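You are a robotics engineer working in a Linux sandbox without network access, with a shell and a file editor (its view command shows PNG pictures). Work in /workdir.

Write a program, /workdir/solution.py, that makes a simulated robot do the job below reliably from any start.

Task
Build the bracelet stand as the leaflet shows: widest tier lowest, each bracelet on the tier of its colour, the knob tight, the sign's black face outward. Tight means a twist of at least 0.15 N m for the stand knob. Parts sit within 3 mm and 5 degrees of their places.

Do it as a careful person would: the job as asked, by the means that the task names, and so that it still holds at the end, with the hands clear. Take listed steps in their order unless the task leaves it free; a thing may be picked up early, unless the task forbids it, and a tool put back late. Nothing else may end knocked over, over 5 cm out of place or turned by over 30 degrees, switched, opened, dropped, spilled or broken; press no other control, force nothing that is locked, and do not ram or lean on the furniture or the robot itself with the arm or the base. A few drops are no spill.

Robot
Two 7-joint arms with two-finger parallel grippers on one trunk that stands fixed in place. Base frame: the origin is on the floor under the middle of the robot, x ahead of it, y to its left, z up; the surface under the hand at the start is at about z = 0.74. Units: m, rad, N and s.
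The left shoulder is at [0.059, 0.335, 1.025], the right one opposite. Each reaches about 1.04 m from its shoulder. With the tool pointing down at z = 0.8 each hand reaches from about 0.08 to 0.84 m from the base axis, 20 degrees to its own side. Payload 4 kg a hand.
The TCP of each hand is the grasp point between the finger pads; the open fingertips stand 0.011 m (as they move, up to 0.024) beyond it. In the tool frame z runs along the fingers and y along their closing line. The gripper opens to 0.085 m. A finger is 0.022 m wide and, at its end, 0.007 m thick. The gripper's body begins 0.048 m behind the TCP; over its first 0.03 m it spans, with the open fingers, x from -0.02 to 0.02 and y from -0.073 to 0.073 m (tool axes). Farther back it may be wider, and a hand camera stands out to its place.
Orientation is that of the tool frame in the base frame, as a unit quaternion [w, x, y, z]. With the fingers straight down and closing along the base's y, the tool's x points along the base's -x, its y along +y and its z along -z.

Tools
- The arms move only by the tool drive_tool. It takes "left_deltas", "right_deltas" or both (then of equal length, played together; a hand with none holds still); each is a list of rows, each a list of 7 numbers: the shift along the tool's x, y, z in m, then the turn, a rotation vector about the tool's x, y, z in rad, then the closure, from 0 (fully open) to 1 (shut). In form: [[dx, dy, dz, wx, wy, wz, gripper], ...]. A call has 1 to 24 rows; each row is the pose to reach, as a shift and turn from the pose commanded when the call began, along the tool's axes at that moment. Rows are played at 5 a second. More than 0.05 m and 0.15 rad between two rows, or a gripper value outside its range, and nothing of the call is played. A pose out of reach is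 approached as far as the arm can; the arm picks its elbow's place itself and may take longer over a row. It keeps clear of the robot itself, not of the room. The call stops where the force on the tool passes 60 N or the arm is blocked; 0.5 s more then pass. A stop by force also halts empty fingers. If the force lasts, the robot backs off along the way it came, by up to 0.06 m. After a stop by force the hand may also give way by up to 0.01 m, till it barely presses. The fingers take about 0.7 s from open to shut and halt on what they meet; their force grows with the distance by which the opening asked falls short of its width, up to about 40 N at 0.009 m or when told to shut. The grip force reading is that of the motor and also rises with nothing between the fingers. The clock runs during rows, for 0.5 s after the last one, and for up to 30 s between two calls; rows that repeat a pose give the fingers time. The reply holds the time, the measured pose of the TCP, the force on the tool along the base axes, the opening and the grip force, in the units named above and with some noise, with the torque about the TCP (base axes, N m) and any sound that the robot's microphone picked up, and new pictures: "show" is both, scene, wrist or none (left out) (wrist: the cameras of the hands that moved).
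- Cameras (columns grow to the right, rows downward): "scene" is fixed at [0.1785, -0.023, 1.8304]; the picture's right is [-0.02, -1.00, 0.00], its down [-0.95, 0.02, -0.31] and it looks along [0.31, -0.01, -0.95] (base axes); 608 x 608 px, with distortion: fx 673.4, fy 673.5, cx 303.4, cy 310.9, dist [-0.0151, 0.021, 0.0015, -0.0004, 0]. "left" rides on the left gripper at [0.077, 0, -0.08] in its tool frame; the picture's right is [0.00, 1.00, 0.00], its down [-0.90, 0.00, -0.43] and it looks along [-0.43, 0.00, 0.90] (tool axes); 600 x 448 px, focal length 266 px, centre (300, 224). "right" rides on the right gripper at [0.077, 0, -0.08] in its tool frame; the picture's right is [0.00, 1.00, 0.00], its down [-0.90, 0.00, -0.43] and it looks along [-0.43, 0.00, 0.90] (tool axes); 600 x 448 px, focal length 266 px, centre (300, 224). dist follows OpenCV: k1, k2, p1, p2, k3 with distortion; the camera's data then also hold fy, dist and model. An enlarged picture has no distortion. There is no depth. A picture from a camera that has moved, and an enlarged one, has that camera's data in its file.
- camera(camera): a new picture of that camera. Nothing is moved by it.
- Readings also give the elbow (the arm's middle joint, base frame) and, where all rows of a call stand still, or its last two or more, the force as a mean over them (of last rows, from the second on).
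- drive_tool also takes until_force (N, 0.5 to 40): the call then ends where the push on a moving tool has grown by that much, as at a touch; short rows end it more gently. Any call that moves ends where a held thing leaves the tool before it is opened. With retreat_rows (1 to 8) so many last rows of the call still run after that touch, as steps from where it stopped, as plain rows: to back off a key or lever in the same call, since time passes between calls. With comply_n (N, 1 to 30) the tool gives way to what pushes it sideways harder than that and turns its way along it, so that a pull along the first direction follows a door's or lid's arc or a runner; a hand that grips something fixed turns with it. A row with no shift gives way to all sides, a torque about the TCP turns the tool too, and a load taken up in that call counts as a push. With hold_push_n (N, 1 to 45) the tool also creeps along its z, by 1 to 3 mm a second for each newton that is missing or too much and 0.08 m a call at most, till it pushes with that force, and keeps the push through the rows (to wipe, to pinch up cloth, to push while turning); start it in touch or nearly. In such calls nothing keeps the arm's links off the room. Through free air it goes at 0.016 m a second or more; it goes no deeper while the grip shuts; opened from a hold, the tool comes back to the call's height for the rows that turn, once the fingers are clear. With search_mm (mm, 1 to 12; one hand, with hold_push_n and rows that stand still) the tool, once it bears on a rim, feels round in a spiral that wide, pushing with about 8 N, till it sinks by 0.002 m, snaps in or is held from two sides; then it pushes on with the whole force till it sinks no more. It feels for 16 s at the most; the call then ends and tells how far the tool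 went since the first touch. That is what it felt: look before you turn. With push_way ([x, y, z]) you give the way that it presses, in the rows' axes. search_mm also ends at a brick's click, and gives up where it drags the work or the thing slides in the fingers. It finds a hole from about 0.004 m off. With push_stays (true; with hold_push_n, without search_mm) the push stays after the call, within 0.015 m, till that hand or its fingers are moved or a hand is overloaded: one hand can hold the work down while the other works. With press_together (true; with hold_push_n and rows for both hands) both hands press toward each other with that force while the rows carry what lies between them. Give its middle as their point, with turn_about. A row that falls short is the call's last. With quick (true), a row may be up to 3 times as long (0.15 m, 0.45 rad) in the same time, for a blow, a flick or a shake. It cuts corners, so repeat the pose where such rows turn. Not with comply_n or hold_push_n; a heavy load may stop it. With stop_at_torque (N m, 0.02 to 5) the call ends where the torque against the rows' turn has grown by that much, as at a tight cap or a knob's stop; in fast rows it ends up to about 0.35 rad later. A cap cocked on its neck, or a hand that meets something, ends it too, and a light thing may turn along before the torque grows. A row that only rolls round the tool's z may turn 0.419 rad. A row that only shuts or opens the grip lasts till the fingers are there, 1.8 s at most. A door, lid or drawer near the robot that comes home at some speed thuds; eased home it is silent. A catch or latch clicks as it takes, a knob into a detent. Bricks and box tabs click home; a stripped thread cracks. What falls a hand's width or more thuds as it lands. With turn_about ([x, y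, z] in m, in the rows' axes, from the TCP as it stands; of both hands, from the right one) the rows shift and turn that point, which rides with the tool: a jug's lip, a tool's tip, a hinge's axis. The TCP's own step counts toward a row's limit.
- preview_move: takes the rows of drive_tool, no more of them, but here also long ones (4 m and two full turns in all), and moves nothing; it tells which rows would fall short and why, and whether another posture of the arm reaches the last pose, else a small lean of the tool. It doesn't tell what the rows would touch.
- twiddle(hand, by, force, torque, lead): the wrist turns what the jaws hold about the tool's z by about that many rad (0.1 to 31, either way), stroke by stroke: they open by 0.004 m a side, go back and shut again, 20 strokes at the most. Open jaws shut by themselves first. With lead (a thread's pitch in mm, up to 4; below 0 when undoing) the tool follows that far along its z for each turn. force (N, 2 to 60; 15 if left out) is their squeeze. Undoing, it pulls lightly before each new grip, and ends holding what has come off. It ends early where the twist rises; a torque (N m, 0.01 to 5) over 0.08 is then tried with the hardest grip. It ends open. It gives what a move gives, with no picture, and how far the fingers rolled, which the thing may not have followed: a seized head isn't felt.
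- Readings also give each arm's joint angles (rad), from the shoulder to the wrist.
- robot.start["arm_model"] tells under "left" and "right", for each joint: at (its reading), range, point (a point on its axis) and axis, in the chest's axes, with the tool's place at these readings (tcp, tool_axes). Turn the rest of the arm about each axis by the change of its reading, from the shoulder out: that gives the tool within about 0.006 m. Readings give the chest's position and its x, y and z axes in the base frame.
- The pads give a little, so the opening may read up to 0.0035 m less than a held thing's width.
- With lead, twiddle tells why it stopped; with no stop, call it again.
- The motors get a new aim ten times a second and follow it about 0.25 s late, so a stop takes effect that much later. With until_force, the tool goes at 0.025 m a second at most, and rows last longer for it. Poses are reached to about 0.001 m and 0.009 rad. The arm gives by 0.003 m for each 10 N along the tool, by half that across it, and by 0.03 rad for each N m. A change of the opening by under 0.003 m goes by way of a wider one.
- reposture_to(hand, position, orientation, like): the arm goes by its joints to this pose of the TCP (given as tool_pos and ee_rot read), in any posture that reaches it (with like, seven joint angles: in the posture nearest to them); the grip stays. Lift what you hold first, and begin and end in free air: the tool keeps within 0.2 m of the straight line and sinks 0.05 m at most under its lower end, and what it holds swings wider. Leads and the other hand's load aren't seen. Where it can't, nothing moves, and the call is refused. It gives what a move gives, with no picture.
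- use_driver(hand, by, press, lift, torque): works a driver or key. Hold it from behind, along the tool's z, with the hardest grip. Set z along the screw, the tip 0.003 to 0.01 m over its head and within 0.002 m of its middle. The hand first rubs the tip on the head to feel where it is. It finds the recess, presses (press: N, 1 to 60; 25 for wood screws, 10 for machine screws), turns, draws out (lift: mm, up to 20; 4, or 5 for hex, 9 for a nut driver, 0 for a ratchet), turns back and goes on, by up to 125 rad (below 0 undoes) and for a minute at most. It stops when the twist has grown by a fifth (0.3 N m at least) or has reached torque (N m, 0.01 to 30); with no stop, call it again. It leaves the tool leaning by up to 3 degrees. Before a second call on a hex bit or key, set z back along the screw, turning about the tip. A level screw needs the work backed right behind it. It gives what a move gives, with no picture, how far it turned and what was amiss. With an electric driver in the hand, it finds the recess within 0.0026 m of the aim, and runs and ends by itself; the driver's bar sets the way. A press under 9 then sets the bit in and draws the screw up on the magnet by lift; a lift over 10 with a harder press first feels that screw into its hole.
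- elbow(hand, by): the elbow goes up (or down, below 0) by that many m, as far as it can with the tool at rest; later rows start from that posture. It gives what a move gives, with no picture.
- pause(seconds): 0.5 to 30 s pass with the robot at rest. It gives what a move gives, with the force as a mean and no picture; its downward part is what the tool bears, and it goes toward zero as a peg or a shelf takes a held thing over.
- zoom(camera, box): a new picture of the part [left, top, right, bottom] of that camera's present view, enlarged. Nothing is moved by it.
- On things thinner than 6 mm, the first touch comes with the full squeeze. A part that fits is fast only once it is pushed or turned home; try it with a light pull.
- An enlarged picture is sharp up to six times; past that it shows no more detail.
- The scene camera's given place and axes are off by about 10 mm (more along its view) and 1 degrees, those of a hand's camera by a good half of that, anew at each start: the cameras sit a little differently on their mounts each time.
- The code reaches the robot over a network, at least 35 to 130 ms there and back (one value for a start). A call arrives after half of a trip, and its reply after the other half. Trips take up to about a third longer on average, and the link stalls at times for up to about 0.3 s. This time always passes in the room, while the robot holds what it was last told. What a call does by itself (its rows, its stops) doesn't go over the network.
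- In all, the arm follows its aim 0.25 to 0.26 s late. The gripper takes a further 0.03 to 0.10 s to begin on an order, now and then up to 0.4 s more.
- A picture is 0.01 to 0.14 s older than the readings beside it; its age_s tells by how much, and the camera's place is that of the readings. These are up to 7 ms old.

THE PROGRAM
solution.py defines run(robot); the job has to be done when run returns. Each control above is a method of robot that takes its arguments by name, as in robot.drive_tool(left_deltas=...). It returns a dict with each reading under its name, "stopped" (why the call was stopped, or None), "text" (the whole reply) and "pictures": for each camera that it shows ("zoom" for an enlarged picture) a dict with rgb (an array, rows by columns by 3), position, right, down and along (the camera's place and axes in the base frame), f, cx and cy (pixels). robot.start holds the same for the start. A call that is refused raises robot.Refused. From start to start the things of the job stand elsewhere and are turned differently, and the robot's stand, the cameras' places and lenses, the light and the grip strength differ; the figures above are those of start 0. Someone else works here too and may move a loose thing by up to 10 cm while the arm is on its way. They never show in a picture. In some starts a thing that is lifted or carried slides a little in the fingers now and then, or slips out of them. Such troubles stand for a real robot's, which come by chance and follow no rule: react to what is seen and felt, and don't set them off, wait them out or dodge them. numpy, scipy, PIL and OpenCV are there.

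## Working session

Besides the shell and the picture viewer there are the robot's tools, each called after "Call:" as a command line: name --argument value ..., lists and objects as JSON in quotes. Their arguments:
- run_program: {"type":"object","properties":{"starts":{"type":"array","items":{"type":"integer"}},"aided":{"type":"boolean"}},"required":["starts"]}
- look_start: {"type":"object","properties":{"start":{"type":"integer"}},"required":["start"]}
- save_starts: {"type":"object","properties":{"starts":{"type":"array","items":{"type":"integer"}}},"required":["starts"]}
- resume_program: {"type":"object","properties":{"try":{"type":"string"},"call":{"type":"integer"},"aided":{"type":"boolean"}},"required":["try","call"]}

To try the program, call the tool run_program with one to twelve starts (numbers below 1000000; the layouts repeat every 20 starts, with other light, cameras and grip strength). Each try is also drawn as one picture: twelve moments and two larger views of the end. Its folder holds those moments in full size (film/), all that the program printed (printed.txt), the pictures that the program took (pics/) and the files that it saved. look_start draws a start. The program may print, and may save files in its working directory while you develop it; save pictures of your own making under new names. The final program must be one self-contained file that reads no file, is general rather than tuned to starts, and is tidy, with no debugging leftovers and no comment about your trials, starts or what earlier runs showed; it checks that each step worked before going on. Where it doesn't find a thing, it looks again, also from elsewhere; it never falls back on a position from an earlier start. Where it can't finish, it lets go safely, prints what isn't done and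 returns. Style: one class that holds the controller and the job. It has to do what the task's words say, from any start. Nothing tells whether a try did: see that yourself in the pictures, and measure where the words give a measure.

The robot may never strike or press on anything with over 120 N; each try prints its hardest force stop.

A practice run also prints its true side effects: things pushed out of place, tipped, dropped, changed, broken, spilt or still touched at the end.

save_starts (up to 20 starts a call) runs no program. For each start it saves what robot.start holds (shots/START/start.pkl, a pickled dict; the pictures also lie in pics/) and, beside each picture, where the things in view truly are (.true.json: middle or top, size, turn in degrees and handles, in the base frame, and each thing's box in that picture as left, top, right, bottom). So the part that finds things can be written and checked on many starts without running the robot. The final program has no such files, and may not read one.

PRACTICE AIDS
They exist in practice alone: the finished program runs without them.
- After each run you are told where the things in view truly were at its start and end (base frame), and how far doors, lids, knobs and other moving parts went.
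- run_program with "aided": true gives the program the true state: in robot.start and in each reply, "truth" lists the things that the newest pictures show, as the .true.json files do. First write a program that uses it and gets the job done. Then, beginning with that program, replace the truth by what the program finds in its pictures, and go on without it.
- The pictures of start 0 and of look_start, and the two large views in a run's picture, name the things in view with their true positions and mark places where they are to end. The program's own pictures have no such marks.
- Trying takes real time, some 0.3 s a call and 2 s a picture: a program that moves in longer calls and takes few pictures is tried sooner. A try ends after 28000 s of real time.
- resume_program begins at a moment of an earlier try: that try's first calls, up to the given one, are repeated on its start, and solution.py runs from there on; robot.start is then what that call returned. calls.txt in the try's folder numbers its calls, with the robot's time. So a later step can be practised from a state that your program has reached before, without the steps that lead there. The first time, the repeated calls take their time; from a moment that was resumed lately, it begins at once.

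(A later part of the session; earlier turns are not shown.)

View /tmp/a.png

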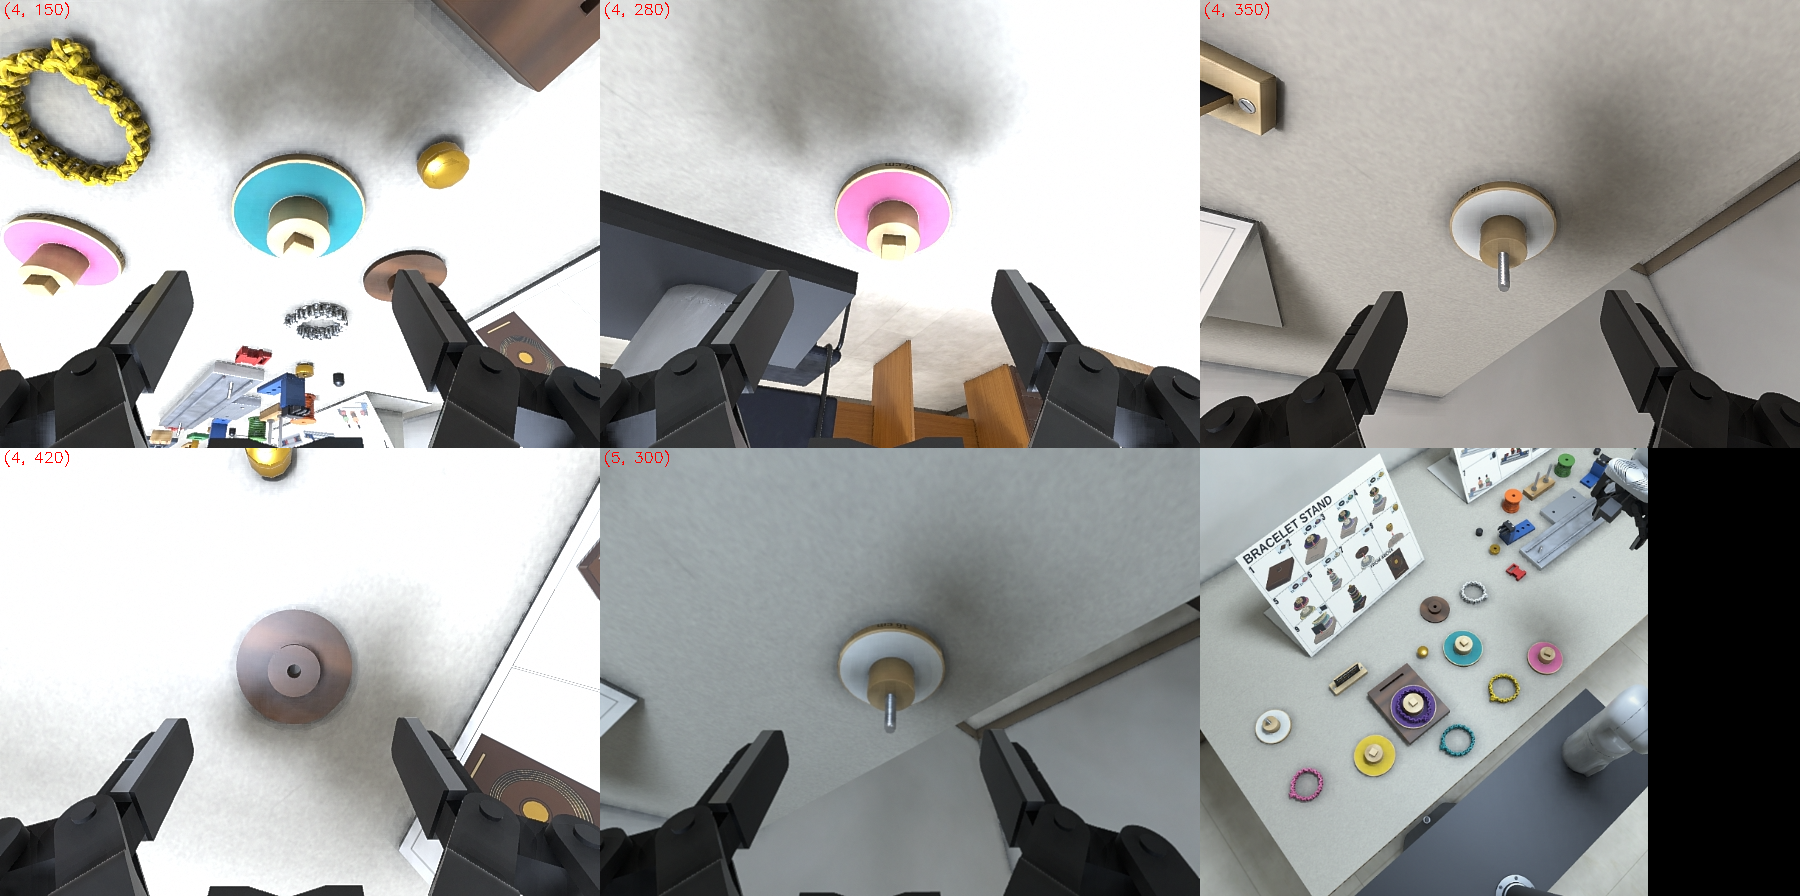

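```bash
cd /workdir && wc -l src/* && cat src/60_job.py | sed -n 1,520p
```

```text
   96 src/10_geometry.py
   99 src/20_shapes.py
  135 src/30_parts.py
  320 src/40_vision.py
  204 src/50_plan.py
  552 src/60_job.py
  116 src/90_dev.py
 1522 total
# ---------------------------------------------------------------- the job

TABLE_MIDDLE = np.array([0.52, -0.03])
FOUND, FITTED = 0.4, 0.5      # the least score of a find, and share of a fit, that count
ATTEMPTS = 6
HOVER = 0.045
KNOB_TORQUE, KNOB_PITCH = 0.25, 1.25      # N m, mm
KNOB_START_TURN = 1.5
PEG_PLAY = 2 * DEG                        # how far a tier turns either way on its peg
# Yaw and tilt in degrees, distance, and the slopes at which a tier is off the camera's axis.
CALIBRATION_VIEWS = ((0, -25, 0.3, 0.6, 0.1), (0, 0, 0.2, -0.6, -0.25), (60, 20, 0.3, -0.6, -0.25),
                     (120, -25, 0.3, -0.6, 0.1), (120, 20, 0.22, 0.6, -0.4), (180, -25, 0.2, 0, -0.1),
                     (180, 20, 0.25, -0.6, -0.4))


def freedom(x, y, z, lean=0.0, yaw=0.0):
    """How far a part may be from where it is thought to be, from mm and degrees."""
    return np.array([x * MM, y * MM, z * MM, lean * DEG, lean * DEG, yaw * DEG])


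class StandBuilder:
    """The controller of both arms, what is known of the table, and the steps of the job.

    A step that finds something amiss raises RuntimeError, and the part is begun anew.
    """

    def __init__(self, robot):
        self.robot, self.readings = robot, dict(robot.start)
        self.commanded = {hand: self.tool(hand) for hand in HANDS}
        self.opening = dict.fromkeys(HANDS, FULL_OPENING)
        self.mount = {camera: inverse(self.carrier(camera)) @ picture_frame(picture)
                      for camera, picture in robot.start["pictures"].items()}
        self.table_z, self.doubt, self.clutter, self.held = 0.74, 0.04, np.zeros((0, 3)), None
        self.failures, self.chance = dict.fromkeys(HANDS, 0), np.random.default_rng(0)
        self.base, self.holder, self.leaflet = make_base(), make_holder(), make_leaflet()
        self.disc, self.knob, self.sign = make_disc(), make_knob(), make_sign()
        self.tiers, self.bracelets = ([make(level) for level in range(5)] for make in (make_tier, make_bracelet))
        self.steps = [part for pair in zip(self.tiers, self.bracelets) for part in pair]
        self.steps += [self.disc, self.knob, self.sign]
        self.things = [self.leaflet, self.base, self.holder, self.sign, *self.tiers, self.disc, *self.bracelets, self.knob]

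    # ------------------------------------------------------------ moving

    def call(self, control, **arguments):
        try:
            reply = getattr(self.robot, control)(**arguments)
        except self.robot.Refused as refusal:
            raise RuntimeError(f"{control} was refused ({refusal})") from refusal
        self.readings.update(reply)
        return reply

    def tool(self, hand):
        w, x, y, z = self.readings[f"{hand}_ee_rot"]
        return pose(self.readings[f"{hand}_tool_pos"], Rotation.from_quat([x, y, z, w]).as_matrix())

    def width(self, hand):
        return self.readings[f"{hand}_grip_width"]

    def above(self, hand, goal):
        return self.tool(hand)[2, 3] - goal[2, 3]

    def play(self, hand, poses, **options):
        """Drives through these poses; gives why the hand stopped short, or None."""
        rows = in_rows([self.commanded[hand], *poses])
        closure, pressing = float(1 - self.opening[hand] / FULL_OPENING), "hold_push_n" in options
        if pressing:
            options["push_way"] = (-self.tool(hand)[2, :3]).tolist()
        for first in range(0, len(rows), ROWS_A_CALL):
            batch = rows[first:first + ROWS_A_CALL]
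            deltas = [[*difference(self.commanded[hand], row).tolist(), closure] for row in batch]
            stopped = self.call("drive_tool", **{f"{hand}_deltas": deltas}, **options)["stopped"]
            off = np.linalg.norm(difference(self.tool(hand), batch[-1]).reshape(2, 3), axis=1)
            self.commanded[hand] = self.tool(hand) if stopped or pressing or any(off > (4.5 * MM, 0.04)) else batch[-1]
            if self.held and self.width(hand) < self.held.width - 3.5 * MM - 0.05 * self.held.width:
                self.held.part.pose, self.held = None, None
                raise RuntimeError("it slipped out of the fingers")
            if stopped:
                return stopped
        return None

    def move(self, hand, *poses):
        """Drives through free air."""
        stopped = self.play(hand, poses)
        if stopped or np.abs(difference(self.tool(hand), poses[-1]) * np.repeat((1, 0.2), 3)).max() > 0.02:
            raise RuntimeError(f"the {hand} hand fell short ({stopped})")

    def rise(self, hand, height):
        self.move(hand, shifted(self.commanded[hand], UP * height))

    def lower(self, hand, depth, force, row=4 * MM):
        """Goes down by depth or till it touches; tells whether it touched."""
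        depths = np.linspace(0, depth, int(abs(depth) / row) + 2)[1:]
        return bool(self.play(hand, [shifted(self.commanded[hand], -UP * d) for d in depths], until_force=force))

    def spin(self, hand, centre, angle, row, **options):
        """Turns the tool about the upright through centre."""
        angles = np.linspace(0, angle, int(abs(angle) / row) + 2)[1:]
        start = shifted(self.commanded[hand], -centre)
        return self.play(hand, [upright(centre, a) @ start for a in angles], **options)

    def settle(self, hand, goal, tolerance):
        """Takes out what the arm's friction leaves between the tool and its goal."""
        for _ in range(8):
            error, off = difference(self.tool(hand), goal), (goal - self.tool(hand))[:3, 3]
            if np.hypot(*off[:2]) < tolerance and abs(off[2]) < 2 * MM and np.linalg.norm(error[3:]) < 0.012:
                break
            self.move(hand, *[nudged(self.commanded[hand], error)] * 2)

    def grip(self, hand, opening):
        self.opening[hand] = np.clip(opening, 0, FULL_OPENING)
        self.play(hand, [self.commanded[hand]])

    def heights(self, *without):
        clouds = [place(thing.pose, thing.cloud) for thing in self.things if thing.pose is not None and thing not in without]
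        heights = height_map(np.vstack([TRUNK_CLOUD, self.clutter, *clouds]))
        return widened(heights, self.doubt) if self.doubt else heights

    def travel(self, hand, goal):
        """Goes to a pose over whatever stands in the way."""
        body, carried = hand_cloud(self.opening[hand]), []
        if self.held:
            body, carried = np.vstack([body, place(self.held.local, self.held.part.cloud)]), [self.held.part]
        heights = widened(np.maximum(self.heights(*carried), self.table_z + 0.02), 0.027)
        self.move(hand, *route(hand, self.commanded[hand], goal, body, heights))

    def park(self, hand):
        """Goes up, and from there to the posture in which the scene camera sees past the arm."""
        goal, here = rest_pose(hand), self.commanded[hand]
        if apart(here, goal) > 0:
            self.play(hand, [shifted(here, UP * max(goal[2, 3] - here[2, 3], 0))])
            x, y, z, w = Rotation.from_matrix(goal[:3, :3]).as_quat().tolist()
            self.call("reposture_to", hand=hand, position=goal[:3, 3].tolist(), orientation=[w, x, y, z], like=REST_JOINTS)
            self.commanded[hand], self.opening[hand] = goal, FULL_OPENING

    # ------------------------------------------------------------ seeing

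    def carrier(self, camera):
        return self.tool(camera) if camera in HANDS else np.eye(4)

    def look(self, camera):
        self.call("pause", seconds=0.5)
        return make_view(self.call("camera", camera=camera)["pictures"][camera], self.carrier(camera) @ self.mount[camera])

    def closer(self, hand, view, part):
        """An enlarged picture of a part, from where the hand has just taken this view."""
        spot, size = place(part.pose, part.cloud.mean(0)), np.array(view.rgb.shape[1::-1])
        radius = (1.25 * np.abs(part.cloud[:, :2]).max() + 0.008) * pixels_per_metre(view, spot)
        half = size / size[1] * np.clip(radius, size[1] / 12, size[1] / 2)
        middle = np.clip(project(view, spot), half, size - half)
        window = np.round([*(middle - half), *(middle + half)]).astype(int).tolist()
        return self.past(make_view(self.call("zoom", camera=hand, box=window)["pictures"]["zoom"], view.camera), hand, part)

    def past(self, view, hand, target, *also):
        """The view, told of the fingers and the things that may hide the target."""
        near = [thing for thing in self.things if thing not in (target, *also) and thing.pose is not None
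                and apart(thing.pose, target.pose) < 0.3 and thing.pose[2, 3] + thing.cloud[:, 2].max() > target.pose[2, 3] + 0.012]
        return changed(view, covers=[(finger_solids(self.width(hand)), self.tool(hand))]
                       + [(thing.solids, thing.pose) for thing in near])

    def survey(self):
        """Finds the loose things in the scene camera's picture; one that doesn't show keeps its place."""
        top = top_view(self.look("scene"), np.r_[TABLE_MIDDLE, self.table_z + 0.012], 0.66, self.table_z)
        for thing in self.things:
            if thing is not self.sign and not thing.mounted:
                self.find_on_table(top, thing)
            hide(top, [(shown.solids, shown.pose) for shown in (self.stand() if thing is self.base else [thing])
                       if shown.pose is not None])
        self.clutter = top.points[cv2.erode(top.maps["clutter"] * top.seen, np.ones((3, 3))) > 0.5] + UP * 0.006
        return top.view

    def find_on_table(self, top, thing):
        score = 0
        if thing.pose is not None:
            score, found = find(top, thing, thing.pose, 0.01)
        if score < FOUND:
            middle, reach, nearness = TABLE_MIDDLE, 0.6, 0.5
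            if thing is self.leaflet:
                middle, reach = (0.72, 0), 0.3
            elif thing is self.knob and self.base.pose is not None:
                middle, nearness = self.base.pose[:2, 3], 5
            score, found = find(top, thing, pose((*middle, self.table_z)), reach, nearness)
        if score >= FOUND and thing.pose is None and thing is self.holder:
            self.sign.pose = found @ SIGN_IN_HOLDER
        if score >= FOUND and (thing.pose is None or apart(found, thing.pose) > 5 * MM):
            self.relocate(thing, found)

    def stand(self):
        return [self.base] + [part for part in self.steps if part.mounted]

    def relocate(self, thing, frame):
        """Gives a thing its pose; what is mounted goes along with the base."""
        for part in self.stand()[1:] if thing is self.base else []:
            part.pose = frame @ inverse(thing.pose) @ part.pose
        thing.pose = frame

    def look_around(self, thing):
        """Seeks a thing that the scene camera doesn't show with the hands' cameras, all over the table."""
        for hand in HANDS:
            for x, y in ((0.38, 0.3), (0.62, 0.3), (0.62, 0.04), (0.38, 0.04)):
                if thing.pose is None:
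                    self.travel(hand, aimed(np.array([x, y * SIDE[hand], self.table_z]), SIDE[hand] * np.pi / 2, -15 * DEG, 0.42))
                    covers = [(other.solids, other.pose) for other in self.things if other.pose is not None]
                    view = changed(self.look(hand), covers=covers + [(finger_solids(self.width(hand)), self.tool(hand))])
                    self.find_on_table(top_view(view, np.r_[TABLE_MIDDLE, self.table_z + 0.012], 0.66, self.table_z), thing)
            self.park(hand)
        if thing.pose is None:
            raise RuntimeError(f"the {thing.name} is nowhere to be seen")

    def search(self, view, part, reach):
        """Where a hand's view shows a part, within reach of its supposed pose; None if nowhere."""
        top = top_view(view, part.pose[:3, 3] + UP * 0.01, reach + 0.13, self.table_z)
        score, found = find(top, part, part.pose, reach, 2)
        return found if score >= FOUND else None

    def calibrate(self, hand):
        """Corrects the pose of a hand's camera from views of the tiers; gives those that it measured."""
        self.survey()
        tiers = [tier for tier in self.tiers if tier.pose is not None]
        if not tiers:
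            raise RuntimeError("no tier shows")
        sets = np.array([[[aimed(tier.pose[:3, 3], first + SIDE[hand] * yaw * DEG, tilt * DEG, *aim)
                           for yaw, tilt, *aim in CALIBRATION_VIEWS] for first in np.arange(0, 360, 20) * DEG] for tier in tiers])
        crowd = crowding(self.heights(), hand_cloud(FULL_OPENING))
        best = cheapest(posture(hand, sets).effort.sum(-1), lambda *index: sum(crowd(hand, tool) for tool in sets[index]))
        sightings, felt = [], UP * FELT * MM
        for tool in sets[best]:
            self.travel(hand, tool)
            wide = self.look(hand)
            for index, tier in enumerate(tiers):
                if not in_picture(wide, project(wide, tier.pose[:3, 3]), 0) or apart(wide.camera, tier.pose) > 0.42:
                    continue
                view = self.past(wide, hand, tier)
                rough = self.search(view, tier, 0.11)
                if rough is not None:
                    found, share = fit(view, tier, rough, freedom(20, 20, 10), 5 * MM)
                    if share > 0.7:
                        sightings.append((view, index, project(view, found[:3, 3] + felt)))
                        tier.pose = pose((*found[:2, 3], self.table_z))
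        self.park(hand)
        if len(sightings) < 6:
            raise RuntimeError("it saw too few tiers")
        spots = np.array([(*tier.pose[:2, 3], self.table_z) + felt for tier in tiers])
        step, spots, errors = adjust_camera(sightings, spots, (0.05, 2 * MM if hand == HANDS[0] else 0.3 * MM), (4 * MM, 0.6 * DEG))
        if errors.max() > 3:
            raise RuntimeError("its views of the tiers disagree")
        self.mount[hand] = nudged(self.mount[hand], step)
        self.table_z = spots[0, 2] - felt[2]
        return [(tiers[index], spots[index]) for index in {index for _, index, _ in sightings}]

    def calibrate_scene(self, measured):
        """Corrects the scene camera's pose by tiers whose felts' middles are known."""
        self.forget()
        view = self.survey()
        sightings = [(view, index, project(view, tier.pose[:3, 3] + UP * FELT * MM))
                     for index, (tier, _) in enumerate(measured) if tier.pose is not None]
        step = adjust_camera(sightings, np.array([spot for _, spot in measured]), (MM, 0.1 * MM), (0.015, DEG))[0]
        self.mount["scene"], self.doubt = nudged(self.mount["scene"], step), 0
        self.forget()

    def forget(self):
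        for thing in self.things:
            thing.pose = None

    def viewpoint(self, hand, part, grasp):
        """A tool pose near this grasp with a clear view of the part; other ones come up after failures."""
        tools, costs = viewpoints(part)
        arm = posture(hand, tools)
        costs += arm.effort + 0.2 * np.abs(arm.roll - posture(hand, grasp).roll)
        costs += self.failures[hand] * self.chance.random(len(costs))
        sight = CAMERA_PLACE + np.outer(np.arange(0, 0.13, 0.005), CAMERA_AXIS)
        crowd = crowding(self.heights(), np.vstack([hand_cloud(self.opening[hand]), sight]))
        return tools[cheapest(costs, lambda i: crowd(hand, tools[i]))]

    def measure(self, hand, part, grasp):
        """Looks at a part from near its grasp, and takes its pose from that."""
        self.travel(hand, self.viewpoint(hand, part, grasp))
        wide = self.look(hand)
        if part is self.sign and apart(part.pose, self.holder.pose) < 0.02:
            rough = self.search(self.past(wide, hand, self.holder, part), self.holder, 0.02)
            rough = None if rough is None else rough @ SIGN_IN_HOLDER
        else:
            rough = self.search(self.past(wide, hand, part), part, 0.12)
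        if rough is None:
            raise RuntimeError("it isn't where it was seen")
        part.pose = rough
        view = self.closer(hand, wide, part)
        found, share = fit(view, part, rough, freedom(10, 10, 0.3, 0, 6 * (part is self.sign)), 4 * MM)
        angle = {"tier": label_turn, "bracelet": knot_turn}.get(part.kind, lambda *_: 0)(view, part, found)
        if share < FITTED or angle is None:
            raise RuntimeError("it can't be measured")
        part.pose = found @ upright((0, 0, 0), angle)

    def measure_stand(self, hand, view, part):
        """Takes the stand's pose from its base, and from the topmost part that this one goes on."""
        below = [other for other in (*self.tiers, self.disc) if other.mounted and part is not self.sign]
        frame, share = fit(self.past(view, hand, self.base), self.base, self.base.pose, freedom(6, 6, 0.5, 0, 4), 6 * MM)
        if below:
            start = (frame if share > FITTED else self.base.pose) @ below[-1].seat
            found, share = fit(self.past(view, hand, below[-1]), below[-1], start, freedom(6, 6, 0.3), 4 * MM)
            frame = found @ inverse(below[-1].seat)
        if share < FITTED:
            raise RuntimeError("the stand isn't where it was")
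        self.relocate(self.base, frame)

    def measure_held(self, hand, view):
        """Takes the pose of the held part in the hand from the picture."""
        part, tool = self.held.part, self.tool(hand)
        part.pose = tool @ self.held.local
        view = changed(view, covers=[(finger_solids(self.width(hand)), tool)])
        if part is self.sign:
            found, share = fit(view, part, part.pose, freedom(0.5, 5, 0.3), 5 * MM)
        else:
            found, share = fit(view, part, part.pose, np.array([6 * MM, MM, 4 * MM, 0.3 * DEG, 4 * DEG, 0]), 5 * MM, tool)
        if share < (0.3 if part is self.sign else FITTED):
            raise RuntimeError("it doesn't sit in the fingers as it should")
        part.pose, self.held.local = found, inverse(tool) @ found

    # ------------------------------------------------------------ taking a part

    def plan(self, part, hands):
        """The best hand, grasp (in the part's frame) and seat (in the base's) for taking a part to its place."""
        grasps, grasp_costs = grasps_of(part)
        angles = np.arange(0, 360, 15)
        seats = np.array(turned(part.seat, angles))
        seat_costs = np.where(angles % (360 / part.repeats) == 0, 0, 8 if part.kind == "bracelet" else np.inf)
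        takes, puts = part.pose @ grasps, self.base.pose @ seats[None] @ grasps[:, None]
        body = hand_cloud(self.room_for(part))
        stand = [self.base] if part is self.sign else self.stand()
        under = [self.holder] * (part is self.sign) + stand * int(part.pose[2, 3] > self.table_z + 0.008)
        crowd_take, crowd_put = (crowding(self.heights(part, *others), body) for others in (under, stand))
        costs = []
        for hand in hands:
            take, put, over = (posture(hand, tools) for tools in (takes[:, None], puts, vantage(part, puts)))
            rolls = np.abs(take.roll - put.roll) + np.abs(take.roll - posture(hand, self.commanded[hand]).roll)
            threading = np.maximum(KNOB_START_TURN - put.roll - 2.5, 0) * (part is self.knob)
            costs.append(take.effort + put.effort + over.effort + 0.1 * rolls + 3 * threading
                         + grasp_costs[:, None] + seat_costs + self.failures[hand])
        side, grasp, seat = cheapest(np.array(costs), lambda i, j, k: crowd_take(hands[i], takes[j]) + crowd_put(hands[i], puts[j, k]))
        return hands[side], grasps[grasp], seats[seat]

    def room_for(self, part):
        return min(part.width + (10 if part is self.sign else 20) * MM, FULL_OPENING)

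    def pick(self, hand, part, grasp):
        """Grips a measured part, after a look at whether it is still there."""
        goal = part.pose @ grasp
        self.opening[hand] = self.room_for(part)
        self.travel(hand, shifted(goal, UP * HOVER))
        found, share = fit(self.past(self.look(hand), hand, part), part, part.pose, freedom(5, 5, 0.3), 3 * MM)
        if share < 0.3 or apart(found, part.pose) > 3.5 * MM:
            raise RuntimeError("it has been moved")
        near = shifted(goal, UP * 0.022)
        self.move(hand, near)
        self.settle(hand, near, np.clip((self.opening[hand] - part.width) / 8, 0.6 * MM, 1.5 * MM))
        if self.lower(hand, self.above(hand, goal), 8):
            raise RuntimeError("the fingers met something on their way down")
        self.grip(hand, part.width - 16 * MM)
        if abs(self.width(hand) - part.width + 1.5 * MM) > (7 if part.kind == "bracelet" else 3) * MM:
            self.let_go(hand, part)
            raise RuntimeError("the fingers didn't close on it")
        local = inverse(self.tool(hand)) @ part.pose
        local[1, 3] = 0
        self.held = Record(part=part, local=local, origin=part.pose, width=self.width(hand))

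    def let_go(self, hand, part):
        if self.held:
            part.pose, self.held = self.tool(hand) @ self.held.local, None
        self.grip(hand, self.room_for(part))
        self.rise(hand, HOVER + part.entry / 2)

    def put_back(self, hand):
        self.travel(hand, shifted(self.held.origin @ inverse(self.held.local), UP * 0.025))
        self.lower(hand, 0.04, 5)
        self.let_go(hand, self.held.part)

    # ------------------------------------------------------------ setting a part in its place

    def placing(self, seat):
        """The tool pose that has the held part on this seat."""
        return self.base.pose @ seat @ inverse(self.held.local)

    def set_down(self, hand, part, goal):
        """From over its goal, lowers the held part till it touches; tells whether it got there."""
        near = shifted(goal, UP * (6 * MM if part.kind == "bracelet" else part.entry + 3.5 * MM))
        force, row, tolerance = (3, 1.2 * MM, 0.4 * MM) if part is self.sign else (5, 2.5 * MM, 0.8 * MM)
        if not self.lower(hand, self.commanded[hand][2, 3] - near[2, 3], force):
            self.settle(hand, near, tolerance)
            self.lower(hand, self.above(hand, goal) + 6 * MM, force, row)
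        return self.above(hand, goal) < (5 if part.kind == "bracelet" else 3) * MM

    def work_in(self, hand, part, goal):
        """Presses on a part that has stopped on its peg or stud, and turns it to and fro till it sinks."""
        for angle in (7, -14, 7):
            centre = (self.tool(hand) @ self.held.local)[:3, 3]
            self.spin(hand, centre, angle * DEG, DEG, hold_push_n=12, stop_at_torque=0.15)
            if self.above(hand, goal) < part.entry - 4 * MM:
                break
        else:
            self.feel_for_hole(hand)
        self.lower(hand, part.entry + 5 * MM, 5, 2.5 * MM)
        return self.above(hand, goal) < 3 * MM

    def feel_for_hole(self, hand):
        self.play(hand, [self.commanded[hand]] * 3, hold_push_n=10, search_mm=4)

    def square_up(self, hand):
        """Stands the sign on the base in front of the slot and grips it anew, so that it is level at a known height."""
        spot = pose(np.array([SLOT_X - 10, 0, BASE_TOP]) * MM)
        self.move(hand, shifted(self.placing(spot), UP * 0.018))
        self.lower(hand, 0.03, 3, 2 * MM)
        held, self.held = self.held, None
        self.grip(hand, 9 * MM)
        self.grip(hand, 0)
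        standing = self.tool(hand) @ held.local
        held.local = inverse(self.tool(hand)) @ upright((*standing[:2, 3], (self.base.pose @ spot)[2, 3]), yaw_of(standing))
        self.held = held

    def insert(self, hand, part, seat):
        """Brings the held part to its seat, measuring both just before; a knob only onto its thread."""
        self.rise(hand, 0.03)
        for attempt in range(5):
            if part is not self.sign or attempt == 0:
                self.travel(hand, vantage(part, self.placing(seat)))
            if part is self.sign:
                if attempt == 0:
                    part.pose = self.tool(hand) @ self.held.local
                    self.measure_stand(hand, self.look(hand), part)
                self.square_up(hand)
            view = self.look(hand)
            self.measure_held(hand, view)
            self.measure_stand(hand, view, part)
            goal = self.placing(seat)
            if part is self.sign:
                self.rise(hand, 5 * MM)
            self.move(hand, shifted(goal, UP * (part.entry + (5 * MM if part is self.sign else 0.018))))
            if self.set_down(hand, part, goal):
                return
            if part is self.knob and self.start_thread(hand, goal):
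                return
            if part.kind in ("tier", "disc") and self.work_in(hand, part, goal):
                return
            self.rise(hand, part.entry + 0.015)
        raise RuntimeError("it won't go into its place")

    def start_thread(self, hand, goal):
        """Gets the knob over the tip of the stud and gives it a first turn; tells whether it sank in."""
        self.feel_for_hole(hand)
        if self.above(hand, goal) > self.knob.entry - 1.8 * MM:
            return False
        self.spin(hand, (self.tool(hand) @ self.held.local)[:3, 3], -KNOB_START_TURN, 0.115, hold_push_n=6)
        self.lower(hand, 4 * MM, 3, 2 * MM)
        return True

    def tighten(self, hand):
        """Screws the knob down, then takes out the twist that this has left between the tiers."""
        self.held, self.knob.pose = None, self.base.pose @ self.knob.seat
        self.grip(hand, self.knob.width + 12 * MM)
        pads = self.knob.pose[:3, 3] + UP * 17 * MM
        self.settle(hand, grasp_at(pads, attitude(tool_yaw(self.tool(hand))), self.knob.width), 0.8 * MM)
        for _ in range(7):
            stopped = self.call("twiddle", hand=hand, by=31, lead=KNOB_PITCH, torque=KNOB_TORQUE)["stopped"]
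            self.commanded[hand] = self.tool(hand)
            if stopped:
                break
        if "twist" not in (stopped or ""):
            self.let_go(hand, self.knob)
            self.knob.pose = None
            raise RuntimeError(f"it didn't come tight ({stopped})")
        self.grip(hand, self.knob.width - 6 * MM)
        for plays in (9, -7, 5, -3, 1):
            self.spin(hand, self.tool(hand)[:3, 3], plays * PEG_PLAY, 2 * DEG, stop_at_torque=0.1)

    def inspect(self, hand, part, seat, grasp):
        """Measures a part that has been let go; tells whether it sits in its place."""
        if part is not self.knob:
            self.travel(hand, vantage(part, self.base.pose @ seat @ grasp))
        view = self.look(hand)
        if part is self.sign:
            found, share = fit(self.past(view, hand, part), part, part.pose, freedom(1, 5, 0.5), 8 * MM)
        elif part is self.knob:
            found, share = fit(self.closer(hand, view, part), part, part.pose, freedom(0.3, 0.3, 5), 5 * MM)
        elif part.kind == "bracelet":
            close = self.closer(hand, view, part)
            found, share = fit(close, part, part.pose, freedom(5, 5, 1, 1), 5 * MM)
            found = found @ upright((0, 0, 0), knot_turn(close, part, found) or 0)
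        else:
            found, share = fit(self.past(view, hand, part), part, part.pose, freedom(5, 5, 5, 3), 5 * MM)
        if share < (0.3 if part is self.sign else FITTED):
            raise RuntimeError("it doesn't show in its place")
        part.pose = found
        off = difference(self.base.pose @ seat, found)
        return np.hypot(*off[:2]) < 2.3 * MM and abs(off[2]) < 3 * MM and (part.kind != "bracelet" or abs(off[5]) < 3.5 * DEG)

    def mount_part(self, part):
        self.survey()
        for thing in (self.leaflet, self.base, self.holder if part is self.sign else part):
            if thing.pose is None:
                self.look_around(thing)
        hand, grasp, _ = self.plan(part, HANDS)
        try:
            self.measure(hand, part, part.pose @ grasp)
            _, grasp, seat = self.plan(part, [hand])
            self.pick(hand, part, grasp)
            self.insert(hand, part, seat)
            if part is self.knob:
                self.tighten(hand)
            self.let_go(hand, part)
            for _ in range(3):
                part.mounted = self.inspect(hand, part, seat, grasp)
                if part.mounted or part.kind != "bracelet":
                    break
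                self.pick(hand, part, grasp)
                self.move(hand, shifted(self.tool(hand), UP * 8 * MM), shifted(self.placing(seat), UP * 8 * MM))
                self.set_down(hand, part, self.placing(seat))
                self.let_go(hand, part)
            if not part.mounted:
                raise RuntimeError("it sits off its place")
            self.base.dots = masked(self.base.dots, place(seat, part.dots.points))
            self.failures = dict.fromkeys(HANDS, 0)
        except RuntimeError:
```

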